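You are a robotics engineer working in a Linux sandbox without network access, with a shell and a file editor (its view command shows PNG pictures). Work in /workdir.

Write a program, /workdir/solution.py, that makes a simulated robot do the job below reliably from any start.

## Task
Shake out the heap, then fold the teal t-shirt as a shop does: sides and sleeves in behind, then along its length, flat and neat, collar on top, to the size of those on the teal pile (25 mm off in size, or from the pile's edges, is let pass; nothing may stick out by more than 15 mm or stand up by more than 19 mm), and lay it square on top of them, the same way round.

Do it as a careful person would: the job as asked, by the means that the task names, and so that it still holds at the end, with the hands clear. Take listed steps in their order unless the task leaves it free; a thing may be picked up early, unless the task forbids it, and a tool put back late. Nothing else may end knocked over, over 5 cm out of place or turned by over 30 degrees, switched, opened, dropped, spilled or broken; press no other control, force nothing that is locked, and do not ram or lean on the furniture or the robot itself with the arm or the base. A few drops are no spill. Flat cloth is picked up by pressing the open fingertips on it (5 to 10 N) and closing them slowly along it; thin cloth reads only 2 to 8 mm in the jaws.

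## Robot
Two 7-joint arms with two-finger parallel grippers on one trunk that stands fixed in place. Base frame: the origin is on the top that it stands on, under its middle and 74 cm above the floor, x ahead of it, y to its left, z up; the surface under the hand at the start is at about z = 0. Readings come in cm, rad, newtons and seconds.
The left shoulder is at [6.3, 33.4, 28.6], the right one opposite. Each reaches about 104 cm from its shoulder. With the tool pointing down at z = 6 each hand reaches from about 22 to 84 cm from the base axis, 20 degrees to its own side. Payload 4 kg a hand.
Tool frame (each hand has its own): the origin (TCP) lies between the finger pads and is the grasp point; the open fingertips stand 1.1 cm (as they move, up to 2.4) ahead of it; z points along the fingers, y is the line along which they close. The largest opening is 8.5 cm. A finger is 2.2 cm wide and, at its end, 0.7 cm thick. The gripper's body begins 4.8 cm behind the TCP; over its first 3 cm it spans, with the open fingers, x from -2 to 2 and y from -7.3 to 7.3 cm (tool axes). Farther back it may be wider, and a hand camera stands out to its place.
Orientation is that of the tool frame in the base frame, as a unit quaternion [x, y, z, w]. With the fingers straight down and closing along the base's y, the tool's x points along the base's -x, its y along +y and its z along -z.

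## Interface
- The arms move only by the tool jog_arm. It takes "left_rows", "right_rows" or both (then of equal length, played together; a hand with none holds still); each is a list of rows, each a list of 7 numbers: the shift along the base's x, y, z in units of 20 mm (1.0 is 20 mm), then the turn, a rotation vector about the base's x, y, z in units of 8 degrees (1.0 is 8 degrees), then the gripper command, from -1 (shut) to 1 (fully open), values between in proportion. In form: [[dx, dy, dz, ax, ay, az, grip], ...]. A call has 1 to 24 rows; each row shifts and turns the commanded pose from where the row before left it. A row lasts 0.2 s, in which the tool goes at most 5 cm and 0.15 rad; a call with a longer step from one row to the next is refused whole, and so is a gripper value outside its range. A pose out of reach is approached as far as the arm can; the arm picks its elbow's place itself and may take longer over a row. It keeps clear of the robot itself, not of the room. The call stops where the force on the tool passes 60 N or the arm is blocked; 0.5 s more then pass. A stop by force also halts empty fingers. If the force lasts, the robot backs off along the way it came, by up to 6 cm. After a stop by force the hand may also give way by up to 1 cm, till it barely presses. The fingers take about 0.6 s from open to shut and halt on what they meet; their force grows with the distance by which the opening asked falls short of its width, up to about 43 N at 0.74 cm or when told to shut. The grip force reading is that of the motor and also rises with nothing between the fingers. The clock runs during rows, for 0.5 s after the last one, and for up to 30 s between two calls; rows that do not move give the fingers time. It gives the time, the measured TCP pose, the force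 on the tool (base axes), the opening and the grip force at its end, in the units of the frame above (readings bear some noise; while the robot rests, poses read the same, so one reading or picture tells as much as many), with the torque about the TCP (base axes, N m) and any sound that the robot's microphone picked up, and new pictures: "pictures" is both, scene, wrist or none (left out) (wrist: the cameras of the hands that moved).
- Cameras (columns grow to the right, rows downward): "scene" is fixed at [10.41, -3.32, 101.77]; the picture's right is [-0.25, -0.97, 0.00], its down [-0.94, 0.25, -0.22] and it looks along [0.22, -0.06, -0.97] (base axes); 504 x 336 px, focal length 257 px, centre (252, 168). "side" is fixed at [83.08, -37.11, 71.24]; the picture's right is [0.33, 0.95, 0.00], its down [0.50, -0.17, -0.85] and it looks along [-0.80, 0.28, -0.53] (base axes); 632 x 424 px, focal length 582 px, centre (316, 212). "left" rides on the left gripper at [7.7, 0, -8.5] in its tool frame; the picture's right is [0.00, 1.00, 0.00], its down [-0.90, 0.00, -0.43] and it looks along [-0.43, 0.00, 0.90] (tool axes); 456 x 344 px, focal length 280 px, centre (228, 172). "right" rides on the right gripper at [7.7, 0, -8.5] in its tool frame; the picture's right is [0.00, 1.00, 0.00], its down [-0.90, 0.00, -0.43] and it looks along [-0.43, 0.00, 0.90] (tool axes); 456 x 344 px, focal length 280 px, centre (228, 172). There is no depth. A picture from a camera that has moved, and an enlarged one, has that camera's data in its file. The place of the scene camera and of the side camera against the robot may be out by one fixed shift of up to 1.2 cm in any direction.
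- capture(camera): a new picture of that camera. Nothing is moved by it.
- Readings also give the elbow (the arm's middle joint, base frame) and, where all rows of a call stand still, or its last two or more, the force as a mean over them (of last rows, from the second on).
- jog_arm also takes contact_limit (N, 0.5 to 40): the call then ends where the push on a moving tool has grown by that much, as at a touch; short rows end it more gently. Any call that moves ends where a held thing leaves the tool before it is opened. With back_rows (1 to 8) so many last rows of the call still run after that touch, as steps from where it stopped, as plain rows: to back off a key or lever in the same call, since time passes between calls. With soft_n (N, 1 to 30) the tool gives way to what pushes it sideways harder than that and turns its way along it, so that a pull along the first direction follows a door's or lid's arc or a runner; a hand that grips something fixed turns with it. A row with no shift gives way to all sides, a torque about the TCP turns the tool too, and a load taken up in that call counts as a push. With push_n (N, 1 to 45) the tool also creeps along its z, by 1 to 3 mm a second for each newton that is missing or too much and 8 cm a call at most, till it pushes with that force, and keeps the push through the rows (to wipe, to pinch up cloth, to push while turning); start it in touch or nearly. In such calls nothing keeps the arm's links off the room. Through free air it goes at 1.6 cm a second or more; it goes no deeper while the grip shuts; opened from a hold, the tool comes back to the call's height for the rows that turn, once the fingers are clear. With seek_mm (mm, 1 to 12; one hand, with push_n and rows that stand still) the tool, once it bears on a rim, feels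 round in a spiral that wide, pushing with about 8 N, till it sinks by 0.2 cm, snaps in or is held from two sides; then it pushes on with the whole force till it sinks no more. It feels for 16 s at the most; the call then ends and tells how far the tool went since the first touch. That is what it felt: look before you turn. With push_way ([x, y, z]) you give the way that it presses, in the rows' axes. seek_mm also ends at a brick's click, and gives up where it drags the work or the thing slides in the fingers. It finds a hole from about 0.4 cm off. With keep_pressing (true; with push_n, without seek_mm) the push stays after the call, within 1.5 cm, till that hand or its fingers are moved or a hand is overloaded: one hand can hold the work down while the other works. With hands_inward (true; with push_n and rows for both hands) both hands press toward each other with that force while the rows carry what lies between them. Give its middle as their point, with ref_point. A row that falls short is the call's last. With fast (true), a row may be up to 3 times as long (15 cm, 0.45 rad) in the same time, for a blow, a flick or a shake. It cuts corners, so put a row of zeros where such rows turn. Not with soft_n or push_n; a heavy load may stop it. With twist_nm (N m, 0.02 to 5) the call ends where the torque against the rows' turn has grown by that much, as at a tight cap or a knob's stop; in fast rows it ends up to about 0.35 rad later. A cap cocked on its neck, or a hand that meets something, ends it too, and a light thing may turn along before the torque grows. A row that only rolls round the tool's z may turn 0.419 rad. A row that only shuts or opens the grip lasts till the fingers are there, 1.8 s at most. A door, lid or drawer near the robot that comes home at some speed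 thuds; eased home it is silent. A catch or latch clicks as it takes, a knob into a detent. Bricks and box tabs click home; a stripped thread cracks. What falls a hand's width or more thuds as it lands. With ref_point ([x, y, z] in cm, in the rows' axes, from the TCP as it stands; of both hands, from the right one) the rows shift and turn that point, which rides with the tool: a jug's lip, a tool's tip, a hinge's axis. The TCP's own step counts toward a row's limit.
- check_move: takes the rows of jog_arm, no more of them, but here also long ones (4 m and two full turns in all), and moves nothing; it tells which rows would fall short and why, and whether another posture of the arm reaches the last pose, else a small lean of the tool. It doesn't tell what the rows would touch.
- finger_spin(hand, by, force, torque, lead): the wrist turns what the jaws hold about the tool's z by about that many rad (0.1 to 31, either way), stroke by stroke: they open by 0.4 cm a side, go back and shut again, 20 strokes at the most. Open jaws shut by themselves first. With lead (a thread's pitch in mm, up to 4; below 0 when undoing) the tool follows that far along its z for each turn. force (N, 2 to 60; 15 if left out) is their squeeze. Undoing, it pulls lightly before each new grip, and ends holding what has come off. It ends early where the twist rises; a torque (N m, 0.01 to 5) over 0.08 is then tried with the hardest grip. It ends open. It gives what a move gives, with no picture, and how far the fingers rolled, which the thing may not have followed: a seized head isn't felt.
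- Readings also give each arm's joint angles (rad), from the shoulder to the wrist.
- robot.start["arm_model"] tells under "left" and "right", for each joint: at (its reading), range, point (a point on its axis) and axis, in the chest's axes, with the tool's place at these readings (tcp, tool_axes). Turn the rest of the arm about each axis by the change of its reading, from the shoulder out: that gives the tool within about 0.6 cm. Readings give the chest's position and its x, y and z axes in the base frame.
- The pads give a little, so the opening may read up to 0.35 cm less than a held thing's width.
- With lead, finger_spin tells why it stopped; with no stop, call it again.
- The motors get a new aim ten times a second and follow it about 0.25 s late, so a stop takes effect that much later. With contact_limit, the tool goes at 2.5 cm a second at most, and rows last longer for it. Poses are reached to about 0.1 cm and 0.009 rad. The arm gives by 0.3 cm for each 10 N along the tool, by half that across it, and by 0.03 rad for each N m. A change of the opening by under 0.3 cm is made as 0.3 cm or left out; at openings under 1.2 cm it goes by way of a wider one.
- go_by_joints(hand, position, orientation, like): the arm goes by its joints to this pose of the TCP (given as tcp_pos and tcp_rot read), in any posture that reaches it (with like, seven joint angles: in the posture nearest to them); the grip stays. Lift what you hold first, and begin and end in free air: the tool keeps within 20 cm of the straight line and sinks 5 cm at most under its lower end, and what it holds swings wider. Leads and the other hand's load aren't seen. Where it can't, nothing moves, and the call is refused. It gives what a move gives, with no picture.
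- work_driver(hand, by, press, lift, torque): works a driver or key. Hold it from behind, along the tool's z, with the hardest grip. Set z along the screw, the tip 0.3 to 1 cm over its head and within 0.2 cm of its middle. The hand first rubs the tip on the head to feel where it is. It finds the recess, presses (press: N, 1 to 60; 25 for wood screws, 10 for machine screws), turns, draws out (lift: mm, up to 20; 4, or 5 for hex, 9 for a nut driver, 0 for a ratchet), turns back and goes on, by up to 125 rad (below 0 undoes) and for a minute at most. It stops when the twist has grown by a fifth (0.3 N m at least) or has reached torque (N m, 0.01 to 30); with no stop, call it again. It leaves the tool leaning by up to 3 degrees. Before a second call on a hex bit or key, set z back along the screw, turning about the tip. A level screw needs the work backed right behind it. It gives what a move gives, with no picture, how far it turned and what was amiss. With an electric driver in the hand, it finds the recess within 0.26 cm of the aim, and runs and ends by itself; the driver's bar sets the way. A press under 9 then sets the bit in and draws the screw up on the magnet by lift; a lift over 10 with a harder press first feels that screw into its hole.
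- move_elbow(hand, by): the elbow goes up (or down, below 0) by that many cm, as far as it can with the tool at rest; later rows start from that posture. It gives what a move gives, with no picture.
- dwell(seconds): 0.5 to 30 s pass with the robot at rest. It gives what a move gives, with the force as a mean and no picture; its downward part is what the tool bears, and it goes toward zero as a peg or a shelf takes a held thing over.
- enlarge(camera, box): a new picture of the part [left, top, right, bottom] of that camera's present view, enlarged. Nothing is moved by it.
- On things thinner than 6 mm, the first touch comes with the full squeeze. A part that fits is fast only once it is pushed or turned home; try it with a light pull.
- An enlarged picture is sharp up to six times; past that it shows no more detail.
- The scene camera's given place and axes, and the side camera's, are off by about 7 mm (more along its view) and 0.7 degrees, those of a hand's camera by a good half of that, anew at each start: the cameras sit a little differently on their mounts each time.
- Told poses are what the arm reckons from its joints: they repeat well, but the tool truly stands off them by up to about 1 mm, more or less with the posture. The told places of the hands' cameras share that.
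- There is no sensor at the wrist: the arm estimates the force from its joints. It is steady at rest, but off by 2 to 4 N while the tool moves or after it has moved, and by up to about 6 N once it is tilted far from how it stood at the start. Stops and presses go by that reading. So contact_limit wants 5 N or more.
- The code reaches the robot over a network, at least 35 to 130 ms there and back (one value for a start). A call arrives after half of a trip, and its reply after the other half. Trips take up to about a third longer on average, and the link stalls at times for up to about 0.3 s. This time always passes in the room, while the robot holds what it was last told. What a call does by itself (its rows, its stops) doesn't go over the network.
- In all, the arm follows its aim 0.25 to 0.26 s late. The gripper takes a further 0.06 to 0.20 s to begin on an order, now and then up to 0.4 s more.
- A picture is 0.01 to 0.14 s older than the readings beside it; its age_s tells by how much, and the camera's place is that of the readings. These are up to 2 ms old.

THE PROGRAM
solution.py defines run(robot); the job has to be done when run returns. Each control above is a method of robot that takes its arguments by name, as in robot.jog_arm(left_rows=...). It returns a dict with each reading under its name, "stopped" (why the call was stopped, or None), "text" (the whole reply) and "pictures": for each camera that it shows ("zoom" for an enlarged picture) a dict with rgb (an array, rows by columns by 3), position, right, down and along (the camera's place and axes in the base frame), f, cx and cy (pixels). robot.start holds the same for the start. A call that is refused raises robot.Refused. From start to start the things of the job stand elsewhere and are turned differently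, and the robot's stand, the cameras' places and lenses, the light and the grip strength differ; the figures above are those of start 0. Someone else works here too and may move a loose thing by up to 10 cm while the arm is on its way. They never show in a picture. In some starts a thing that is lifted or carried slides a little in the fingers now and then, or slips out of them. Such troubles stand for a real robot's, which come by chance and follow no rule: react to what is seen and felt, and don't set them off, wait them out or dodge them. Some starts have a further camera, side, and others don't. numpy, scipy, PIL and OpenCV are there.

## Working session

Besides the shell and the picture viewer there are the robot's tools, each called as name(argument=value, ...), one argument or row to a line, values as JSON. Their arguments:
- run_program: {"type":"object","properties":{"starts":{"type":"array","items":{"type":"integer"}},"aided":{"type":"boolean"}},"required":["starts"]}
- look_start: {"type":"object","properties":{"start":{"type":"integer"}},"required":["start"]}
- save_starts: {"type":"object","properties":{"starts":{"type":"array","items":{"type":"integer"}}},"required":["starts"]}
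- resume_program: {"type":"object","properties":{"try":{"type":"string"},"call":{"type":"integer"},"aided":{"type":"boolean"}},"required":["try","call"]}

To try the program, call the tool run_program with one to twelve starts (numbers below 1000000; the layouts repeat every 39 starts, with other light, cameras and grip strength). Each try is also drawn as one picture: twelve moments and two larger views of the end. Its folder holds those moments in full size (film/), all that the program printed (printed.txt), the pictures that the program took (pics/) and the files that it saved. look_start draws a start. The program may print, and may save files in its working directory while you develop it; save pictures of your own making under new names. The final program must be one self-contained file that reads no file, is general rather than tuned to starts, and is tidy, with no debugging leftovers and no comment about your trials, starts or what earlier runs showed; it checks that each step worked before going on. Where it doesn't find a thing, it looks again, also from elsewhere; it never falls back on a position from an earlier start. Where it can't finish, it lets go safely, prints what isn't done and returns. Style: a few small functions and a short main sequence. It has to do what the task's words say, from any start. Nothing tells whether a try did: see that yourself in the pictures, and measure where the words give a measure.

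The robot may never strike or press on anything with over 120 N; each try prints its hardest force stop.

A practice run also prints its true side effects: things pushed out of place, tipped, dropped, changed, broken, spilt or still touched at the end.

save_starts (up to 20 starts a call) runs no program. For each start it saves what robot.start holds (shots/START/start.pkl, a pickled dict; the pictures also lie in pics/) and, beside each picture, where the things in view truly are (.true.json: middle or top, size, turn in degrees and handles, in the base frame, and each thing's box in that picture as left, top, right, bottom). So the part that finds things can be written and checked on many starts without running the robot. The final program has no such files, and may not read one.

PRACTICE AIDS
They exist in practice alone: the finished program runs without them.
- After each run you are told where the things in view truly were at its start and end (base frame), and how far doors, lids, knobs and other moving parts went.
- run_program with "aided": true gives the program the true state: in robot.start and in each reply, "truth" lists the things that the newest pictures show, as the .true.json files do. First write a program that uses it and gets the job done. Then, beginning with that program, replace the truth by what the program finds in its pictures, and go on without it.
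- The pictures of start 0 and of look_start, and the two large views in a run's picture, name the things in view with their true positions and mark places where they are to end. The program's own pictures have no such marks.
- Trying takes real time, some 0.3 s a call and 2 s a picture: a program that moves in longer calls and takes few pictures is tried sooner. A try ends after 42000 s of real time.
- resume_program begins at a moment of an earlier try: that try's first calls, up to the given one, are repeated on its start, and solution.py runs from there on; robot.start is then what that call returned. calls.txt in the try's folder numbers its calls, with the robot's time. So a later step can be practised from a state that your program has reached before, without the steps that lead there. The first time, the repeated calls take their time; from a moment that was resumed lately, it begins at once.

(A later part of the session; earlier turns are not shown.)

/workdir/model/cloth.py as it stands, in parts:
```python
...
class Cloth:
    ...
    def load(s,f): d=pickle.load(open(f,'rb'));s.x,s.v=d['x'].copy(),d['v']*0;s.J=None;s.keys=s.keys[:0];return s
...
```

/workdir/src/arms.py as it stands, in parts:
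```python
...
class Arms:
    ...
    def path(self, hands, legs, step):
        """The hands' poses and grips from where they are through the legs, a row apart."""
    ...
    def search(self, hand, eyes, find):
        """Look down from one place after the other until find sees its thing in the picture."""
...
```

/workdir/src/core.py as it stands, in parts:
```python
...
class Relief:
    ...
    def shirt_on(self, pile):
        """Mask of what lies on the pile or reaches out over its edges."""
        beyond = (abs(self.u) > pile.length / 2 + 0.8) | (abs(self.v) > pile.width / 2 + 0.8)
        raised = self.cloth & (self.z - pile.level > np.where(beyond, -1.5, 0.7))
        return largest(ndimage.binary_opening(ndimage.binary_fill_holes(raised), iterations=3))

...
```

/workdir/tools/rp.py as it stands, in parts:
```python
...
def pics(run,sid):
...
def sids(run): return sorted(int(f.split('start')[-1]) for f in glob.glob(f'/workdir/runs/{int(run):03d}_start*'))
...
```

View /workdir/view/a.png

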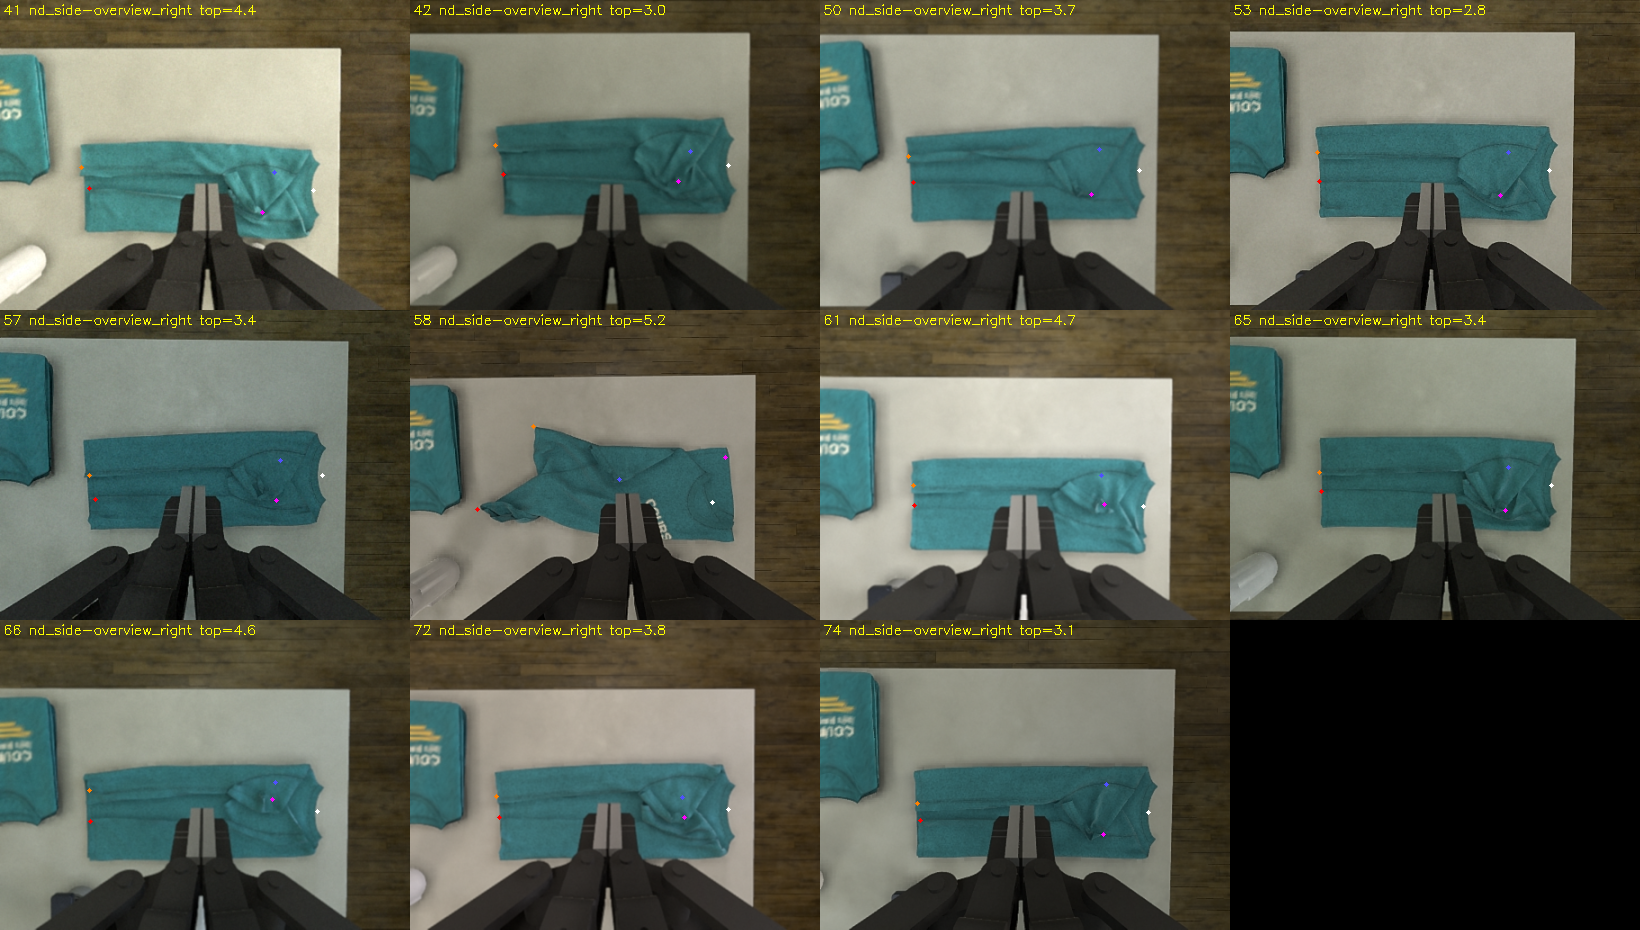

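```bash
cd /workdir; cat > /tmp/y.py <<'E'
import sys; sys.path.insert(0,'/workdir/tools')
from rp import *
G={}; exec(open('/workdir/src/core.py').read(),G)
from scipy import ndimage
old=G['colours']
def new(pic):
    r, g, b = cv2.split(cv2.GaussianBlur(np.asarray(pic["rgb"], np.float32), (0, 0), 0.9) + 1.5)
    teal = ndimage.binary_opening((r < 0.70 * g) & (b > 0.72 * g) & (b < 1.5 * g))
    yellow = (r > 1.25 * b) & (g > 1.15 * b)
    cloth = ndimage.binary_fill_holes(teal | ndimage.binary_closing(teal, iterations=5) & (r > 0.7 * g) & (g > 1.15 * b))
    return cloth, cloth & yellow, g
def new2(pic):
    r, g, b = cv2.split(cv2.GaussianBlur(np.asarray(pic["rgb"], np.float32), (0, 0), 0.9) + 1.5)
    teal = ndimage.binary_opening((r < 0.70 * g) & (b > 0.72 * g) & (b < 1.5 * g))
    yellow = (r > 1.25 * b) & (g > 1.15 * b)
    cloth = ndimage.binary_fill_holes(teal)
    return cloth, ndimage.binary_closing(cloth, iterations=10) & yellow & (r > np.median(g[teal])), g
for run in (19,18,17):
  for sid in sids(run):
    out=[]
    for tag,f,t in pics(run,sid):
        if re.search('overview|over_edge',tag) and 'right' in tag:
            c=load(f); row=[]
            for fn in (old,new,new2):
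                G['colours']=fn; P=G['Plan'](c); m=ndimage.binary_dilation(G['largest'](P.cloth),iterations=10) if 0 else P.xyz[...,1]<(t['neck'][1]+45 if t else 0)
                row.append(int(G['area'](P.yellow&m)))
            out.append(row)
    print(run,sid,out)
E
python /tmp/y.py
```

```text
19 41 [[0, 0, 6], [0, 0, 0], [55, 55, 55], [0, 0, 0], [0, 0, 0]]
19 42 [[0, 0, 13], [0, 0, 0], [60, 60, 60], [0, 0, 0], [0, 0, 0]]
19 49 [[0, 0, 14], [0, 0, 0], [0, 54, 54], [0, 52, 52], [49, 49, 49]]
19 50 [[0, 0, 0], [0, 0, 0], [57, 57, 57], [0, 0, 0], [0, 0, 0]]
19 53 [[0, 0, 16], [0, 0, 0], [59, 59, 59], [0, 0, 0], [0, 0, 0]]
19 57 [[0, 0, 10], [0, 0, 0], [51, 51, 50], [0, 0, 0], [0, 0, 0]]
19 58 [[0, 0, 9], [0, 0, 0], [0, 2, 55], [0, 1, 55], [53, 53, 53], [0, 0, 0], [0, 0, 0]]
19 61 [[0, 0, 11], [0, 0, 0], [58, 58, 58], [0, 0, 0], [0, 0, 0]]
19 65 [[0, 0, 15], [0, 0, 0], [54, 54, 54], [0, 0, 0], [0, 0, 0]]
19 66 [[0, 0, 12], [0, 0, 0], [56, 56, 56], [0, 0, 0], [0, 0, 0]]
19 72 [[0, 0, 7], [0, 0, 0], [56, 56, 56], [0, 0, 0], [0, 0, 0]]
19 74 [[0, 0, 14], [0, 0, 0], [58, 58, 58], [0, 0, 0], [0, 0, 0]]
18 0 [[0, 0, 15], [0, 0, 0], [57, 57, 57], [0, 0, 0], [0, 0, 0]]
18 2 [[0, 0, 1], [0, 0, 0], [54, 54, 54], [0, 0, 0]]
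18 6 [[0, 0, 3], [0, 0, 0], [55, 55, 55], [0, 0, 0], [0, 0, 0]]
18 7 [[0, 0, 0], [0, 0, 0], [62, 62, 62], [0, 0, 0], [0, 0, 0]]
18 8 [[0, 0, 0], [0, 0, 0], [60, 60, 60], [0, 0, 0], [0, 0, 0]]
18 12 [[0, 0, 18], [0, 0, 0], [52, 52, 52], [0, 0, 0], [0, 0, 0]]
18 13 [[0, 0, 7], [0, 0, 0], [54, 54, 54], [0, 0, 0], [0, 0, 0]]
18 19 [[0, 0, 17], [0, 0, 0]]
18 21 [[0, 0, 16], [0, 0, 0], [57, 57, 57], [0, 0, 0], [0, 0, 0]]
18 23 [[0, 0, 7], [0, 0, 0], [58, 58, 58], [0, 0, 0], [0, 0, 0]]
18 25 [[0, 0, 18], [0, 0, 0], [59, 59, 59], [0, 0, 0], [0, 0, 0]]
18 30 [[0, 0, 19], [0, 0, 0], [57, 57, 57], [0, 0, 0], [0, 0, 0]]
17 0 [[0, 0, 12], [0, 0, 0], [61, 61, 61], [0, 0, 0], [0, 0, 0]]
17 2 [[0, 0, 25], [0, 0, 0], [53, 53, 53], [0, 0, 0], [0, 0, 0]]
17 6 [[0, 0, 26], [0, 0, 0], [58, 58, 58], [0, 0, 0], [0, 0, 0]]
17 7 [[0, 0, 5], [0, 0, 0], [62, 62, 62], [0, 0, 0], [0, 0, 0]]
17 8 [[0, 0, 0], [0, 0, 0], [59, 59, 59], [0, 0, 0], [0, 0, 0]]
17 12 [[0, 0, 19], [0, 0, 0], [53, 53, 53], [0, 0, 0], [0, 0, 0]]
17 13 [[0, 0, 6], [0, 0, 0], [61, 61, 61], [0, 0, 0], [0, 0, 0]]
17 19 [[0, 0, 30], [0, 0, 0], [55, 55, 55], [0, 0, 0], [0, 0, 0]]
17 21 [[0, 0, 16], [0, 0, 0], [59, 59, 59], [0, 0, 0], [0, 0, 0]]
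17 23 [[0, 0, 7], [0, 0, 0], [61, 61, 61], [0, 0, 0], [0, 0, 0]]
17 25 [[0, 1, 20], [0, 0, 0], [57, 57, 57], [0, 0, 0], [0, 0, 0]]
17 30 [[0, 0, 17], [0, 0, 0], [58, 58, 58], [0, 0, 0], [0, 0, 0]]
```

```bash
cd /workdir; cat > /tmp/y2.py <<'E'
import sys; sys.path.insert(0,'/workdir/tools')
from rp import *
G={}; exec(open('/workdir/src/core.py').read(),G)
from scipy import ndimage
rows=[]
for run in (19,18,17,16,15,14):
  for sid in sids(run):
    for tag,f,t in pics(run,sid):
        if 'right' not in tag: continue
        c=load(f)
        if c['position'][2]<60: continue
        cl,ye,g=G['colours'](c)
        if ye.sum()<500: continue
        im=cv2.GaussianBlur(np.float32(c['rgb']),(0,0),0.9)+1.5
        ring=ndimage.binary_dilation(cl,iterations=8)&~ndimage.binary_dilation(cl,iterations=3)&(g>np.median(g[cl]))
        tb=np.median(im[ring],0); y=np.median(im[ye],0); te=np.median(im[cl],0)
        rows.append([run,sid,tb[0]/tb[2],tb[1]/tb[2],np.percentile(im[ring][:,0]/im[ring][:,2],95),y[0]/y[2],y[1]/y[2],y[0]/te[1]]); break
R=np.array(rows); print(len(R)); print(R[:,2:].min(0).round(2)); print(R[:,2:].max(0).round(2))
E
python /tmp/y2.py
```

```text
59
[0.99 1.04 1.   1.63 1.57 1.42]
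[1.25 1.19 1.87 2.   1.78 1.6 ]
```

```bash
cd /workdir; cat tools/endnum.py; python - <<'E'
import pickle
s=pickle.load(open('/workdir/shots/0/start.pkl','rb')); print([k for k in s])
E
grep -h "^## pile" runs/019_start{50,53,57,61,65,74}/log.txt | cut -c1-170
```

```text
"""truth in the pile's frame: endnum.py RUN sids|all TAGREGEX"""
import sys,re,numpy as np; sys.path.insert(0,'/workdir/tools')
from rp import pics,sids
run,ss,pat=sys.argv[1:4]
for sid in (sids(run) if ss=='all' else ss.split(',')):
    log=open(f'/workdir/runs/{int(run):03d}_start{sid}/log.txt').read()
    P=eval(re.search(r'## true (.*)',log).group(1)); c,yaw=max(P,key=lambda p:p[0][2]); a=np.radians((yaw+180)%180-90)
    f=lambda p:np.r_[(np.array(p[:2])-c[:2])@np.array([[np.cos(a),-np.sin(a)],[np.sin(a),np.cos(a)]]),p[2]].round(1).tolist()
    for tag,fn,t in pics(run,sid):
        if re.search(pat,tag) and t:
            B=np.array([f(p) for p in t['box']]); s=B[np.argsort(B[:,0])]; near,far=s[:2].mean(0),s[2:].mean(0)
            w=np.linalg.norm(s[0,:2]-s[1,:2]); 
            print(sid,tag,f"near={near[0]+18.6:+.1f} far={far[0]-18.6:+.1f} y={near[1]:+.1f}/{far[1]:+.1f} width={w:.1f} top={t['top']} neck={f(t['neck'])} hems={[f(p) for p in t['own_corners'][:2]]} sleeves={[f(p) for p in t['own_corners'][2:]]}")
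['stopped', 'text', 't', 'left_tcp_pos', 'left_tcp_rot', 'left_force', 'left_moment', 'left_width', 'left_grasp_force', 'left_joint angles', 'left_elbow', 'right_tcp_pos', 'right_tcp_rot', 'right_force', 'right_moment', 'right_width', 'right_grasp_force', 'right_joint angles', 'right_elbow', 'chest position', 'chest axes', 'pictures', 'arm_model']
## pile pile={middle=[51.1, 22.2, 0.0] heading=5.57 length=35.07 width=28.03 top=3.87 hem_y=-0.81 level=3.5 print=[8.6, 1.2, -2.5]}
## pile pile={middle=[51.1, 22.1, 0.0] heading=5.57 length=35.06 width=28.1 top=3.87 hem_y=-0.87 level=3.3 print=[8.6, 1.2, -2.3] far=72.6}
## pile pile={middle=[49.3, 23.7, 0.0] heading=-0.0 length=35.1 width=28.2 top=3.69 hem_y=0.7 level=3.3 print=[8.7, 1.1, -2.5]}
## pile pile={middle=[49.3, 23.5, 0.0] heading=-0.0 length=35.1 width=27.9 top=3.69 hem_y=0.55 level=3.3 print=[8.6, 1.1, -2.2] far=72.6}
## pile pile={middle=[49.6, 20.7, 0.0] heading=-0.0 length=35.1 width=28.2 top=3.61 hem_y=-2.3 level=3.3 print=[8.6, 0.8, -2.9]}
## pile pile={middle=[49.6, 20.7, 0.0] heading=-0.0 length=35.1 width=28.2 top=3.61 hem_y=-2.3 level=3.3 print=[8.7, 1.0, -3.6] far=72.6}
## pile pile={middle=[40.3, 20.1, 0.0] heading=-0.0 length=35.1 width=28.2 top=3.77 hem_y=-2.9 level=3.3 print=[8.6, 1.1, -2.6]}
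## pile pile={middle=[40.3, 20.4, 0.0] heading=1.33 length=35.31 width=28.25 top=3.77 hem_y=-2.6 level=3.8 print=[8.5, 0.6, -3.8] far=62.4}
## pile pile={middle=[51.0, 40.2, 0.0] heading=-0.0 length=35.4 width=28.2 top=3.83 hem_y=15.2 level=3.4 print=[8.5, 0.6, -3.9]}
## pile pile={middle=[50.8, 40.2, 0.0] heading=-0.0 length=35.1 width=28.2 top=3.83 hem_y=15.2 level=3.4 print=[8.6, 0.6, -3.9] far=72.3}
## pile pile={middle=[47.7, 24.9, 0.0] heading=1.79 length=34.98 width=27.92 top=3.94 hem_y=1.87 level=3.4 print=[8.4, 0.6, -3.7]}
## pile pile={middle=[47.6, 24.7, 0.0] heading=1.36 length=34.87 width=27.96 top=3.94 hem_y=1.74 level=3.3 print=[8.5, 0.7, -3.2] far=67.8}
```

```bash
cd /workdir; python tools/endnum.py 19 50,53,57,61,65,74 'pat2' | cut -c1-140 | awk 'NR%2==0'; grep -h "^## true" runs/019_start{50,53,57,61,65,74}/log.txt | awk 'NR%2==0'; cat > /tmp/h.py <<'E'
import sys; sys.path.insert(0,'/workdir/tools')
from rp import *
from types import SimpleNamespace as NS
G={}; exec(open('/workdir/src/core.py').read(),G)
from scipy import ndimage
for sid in (50,53,57,61,65,74):
    log=open(f'/workdir/runs/019_start{sid}/log.txt').read()
    m=re.findall(r'## pile pile=\{middle=(\[.*?\]) heading=(\S+) length=(\S+) width=(\S+) top=(\S+) hem_y=\S+ level=(\S+)',log)[-1]
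    pile=NS(middle=np.array(eval(m[0])),heading=float(m[1]),length=float(m[2]),width=float(m[3]),top=float(m[4]),level=float(m[5]))
    P=pics(19,sid)
    for name in ('end','pat0','pat1','pat2'):
        L=[p for p in P if p[0].startswith(name)]
        if len(L)<2: continue
        R=G['Relief']([load(p[1]) for p in L[:2]],pile); on=ndimage.binary_erosion(R.shirt_on(pile),iterations=2); z=R.z[on]
        print(sid,name,'true',L[0][2]['top'],'max %.1f med %.1f p98 %.1f max-med %.1f table %.1f'%(z.max(),np.median(z),np.percentile(z,98),z.max()-np.median(z),np.median(R.z[~ndimage.binary_dilation(R.cloth,iterations=8)])), 'level',pile.level)
E
python /tmp/h.py
```

```text
50 pat2_left near=+3.7 far=+0.0 y=+1.0/+0.1 width=25.0 top=7.4 neck=[-16.9, 1.9, 4.1] hems=[[-6.8, -5.3, 4.1], [-8.3, 8.2, 4.5]] sleeves=[[-
53 pat2_left near=+3.8 far=+0.4 y=+0.5/+0.3 width=29.1 top=6.8 neck=[-15.9, 0.5, 4.1] hems=[[-8.4, -7.2, 5.1], [-9.7, 12.1, 4.3]] sleeves=[[
57 pat2_left near=+4.2 far=+0.8 y=+2.1/+0.3 width=29.5 top=7.1 neck=[-16.5, 1.6, 4.1] hems=[[-5.8, -13.3, 4.5], [-6.9, 13.3, 4.5]] sleeves=[
61 pat2_left near=+2.1 far=-2.0 y=+1.9/+1.4 width=27.1 top=6.9 neck=[-17.8, 0.3, 4.1] hems=[[-9.7, -4.7, 4.1], [-11.2, 13.8, 4.0]] sleeves=[
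65 pat2_left near=+4.1 far=+0.2 y=+1.3/+2.1 width=29.8 top=7.0 neck=[-16.3, 1.7, 4.1] hems=[[-10.0, -7.4, 4.3], [-10.9, 12.1, 4.3]] sleeves=
74 pat2_left near=+3.4 far=-0.1 y=+0.5/+0.9 width=26.4 top=7.2 neck=[-16.4, -0.6, 4.1] hems=[[-10.0, -5.1, 4.1], [-9.5, 8.8, 4.6]] sleeves=[
## true [([50.7, 22.2, 2.9], 96.0), ([49.0, 22.2, 0.9], 93.0)]
## true [([48.7, 23.4, 2.9], 91.0), ([47.0, 24.2, 0.9], 88.0)]
## true [([48.9, 20.0, 2.9], 90.0), ([47.2, 20.8, 0.9], 87.0)]
## true [([40.2, 19.7, 2.9], 90.0), ([38.5, 20.5, 0.9], 88.0)]
## true [([50.7, 39.1, 2.9], 89.0), ([49.0, 40.0, 0.9], 87.0)]
## true [([47.2, 24.5, 2.9], 91.0), ([45.4, 25.1, 0.9], 89.0)]
50 end true 8.6 max 8.4 med 6.2 p98 8.2 max-med 2.2 table 1.5 level 3.3
50 pat0 true 7.6 max 7.4 med 6.0 p98 7.1 max-med 1.4 table 1.8 level 3.3
50 pat1 true 7.4 max 7.3 med 6.1 p98 7.1 max-med 1.2 table 1.6 level 3.3
50 pat2 true 7.4 max 7.5 med 5.9 p98 6.8 max-med 1.6 table 1.7 level 3.3
53 end true 7.7 max 7.5 med 6.1 p98 7.4 max-med 1.4 table 1.9 level 3.3
53 pat0 true 7.3 max 6.9 med 5.7 p98 6.5 max-med 1.2 table 1.4 level 3.3
53 pat1 true 6.9 max 6.9 med 5.9 p98 6.6 max-med 1.0 table 1.5 level 3.3
53 pat2 true 6.8 max 6.6 med 5.7 p98 6.3 max-med 0.9 table 2.4 level 3.3
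57 end true 7.8 max 7.8 med 6.3 p98 7.2 max-med 1.5 table 2.8 level 3.3
57 pat0 true 7.5 max 7.0 med 5.8 p98 6.6 max-med 1.2 table 3.1 level 3.3
57 pat1 true 7.2 max 6.7 med 5.5 p98 6.3 max-med 1.2 table 3.0 level 3.3
57 pat2 true 7.1 max 6.5 med 5.6 p98 6.4 max-med 0.9 table 3.3 level 3.3
61 end true 8.4 max 8.4 med 6.2 p98 8.1 max-med 2.2 table 2.3 level 3.8
61 pat0 true 7.1 max 7.0 med 6.2 p98 6.8 max-med 0.8 table 1.9 level 3.8
61 pat1 true 6.8 max 6.7 med 6.0 p98 6.6 max-med 0.7 table 0.9 level 3.8
61 pat2 true 6.9 max 6.7 med 5.9 p98 6.5 max-med 0.8 table 1.9 level 3.8
65 end true 7.9 max 7.8 med 6.3 p98 7.4 max-med 1.5 table 2.1 level 3.4
65 pat0 true 7.0 max 6.9 med 5.9 p98 6.7 max-med 1.0 table 1.8 level 3.4
65 pat1 true 7.1 max 6.8 med 5.8 p98 6.6 max-med 1.0 table 1.8 level 3.4
65 pat2 true 7.0 max 6.9 med 5.9 p98 6.6 max-med 1.0 table 1.6 level 3.4
74 end true 8.1 max 8.1 med 6.3 p98 7.8 max-med 1.8 table 3.3 level 3.3
74 pat0 true 7.2 max 7.1 med 6.1 p98 7.0 max-med 1.0 table 3.5 level 3.3
74 pat1 true 7.2 max 7.0 med 6.1 p98 6.9 max-med 0.9 table 2.7 level 3.3
74 pat2 true 7.2 max 6.8 med 6.0 p98 6.7 max-med 0.8 table 3.0 level 3.3
```

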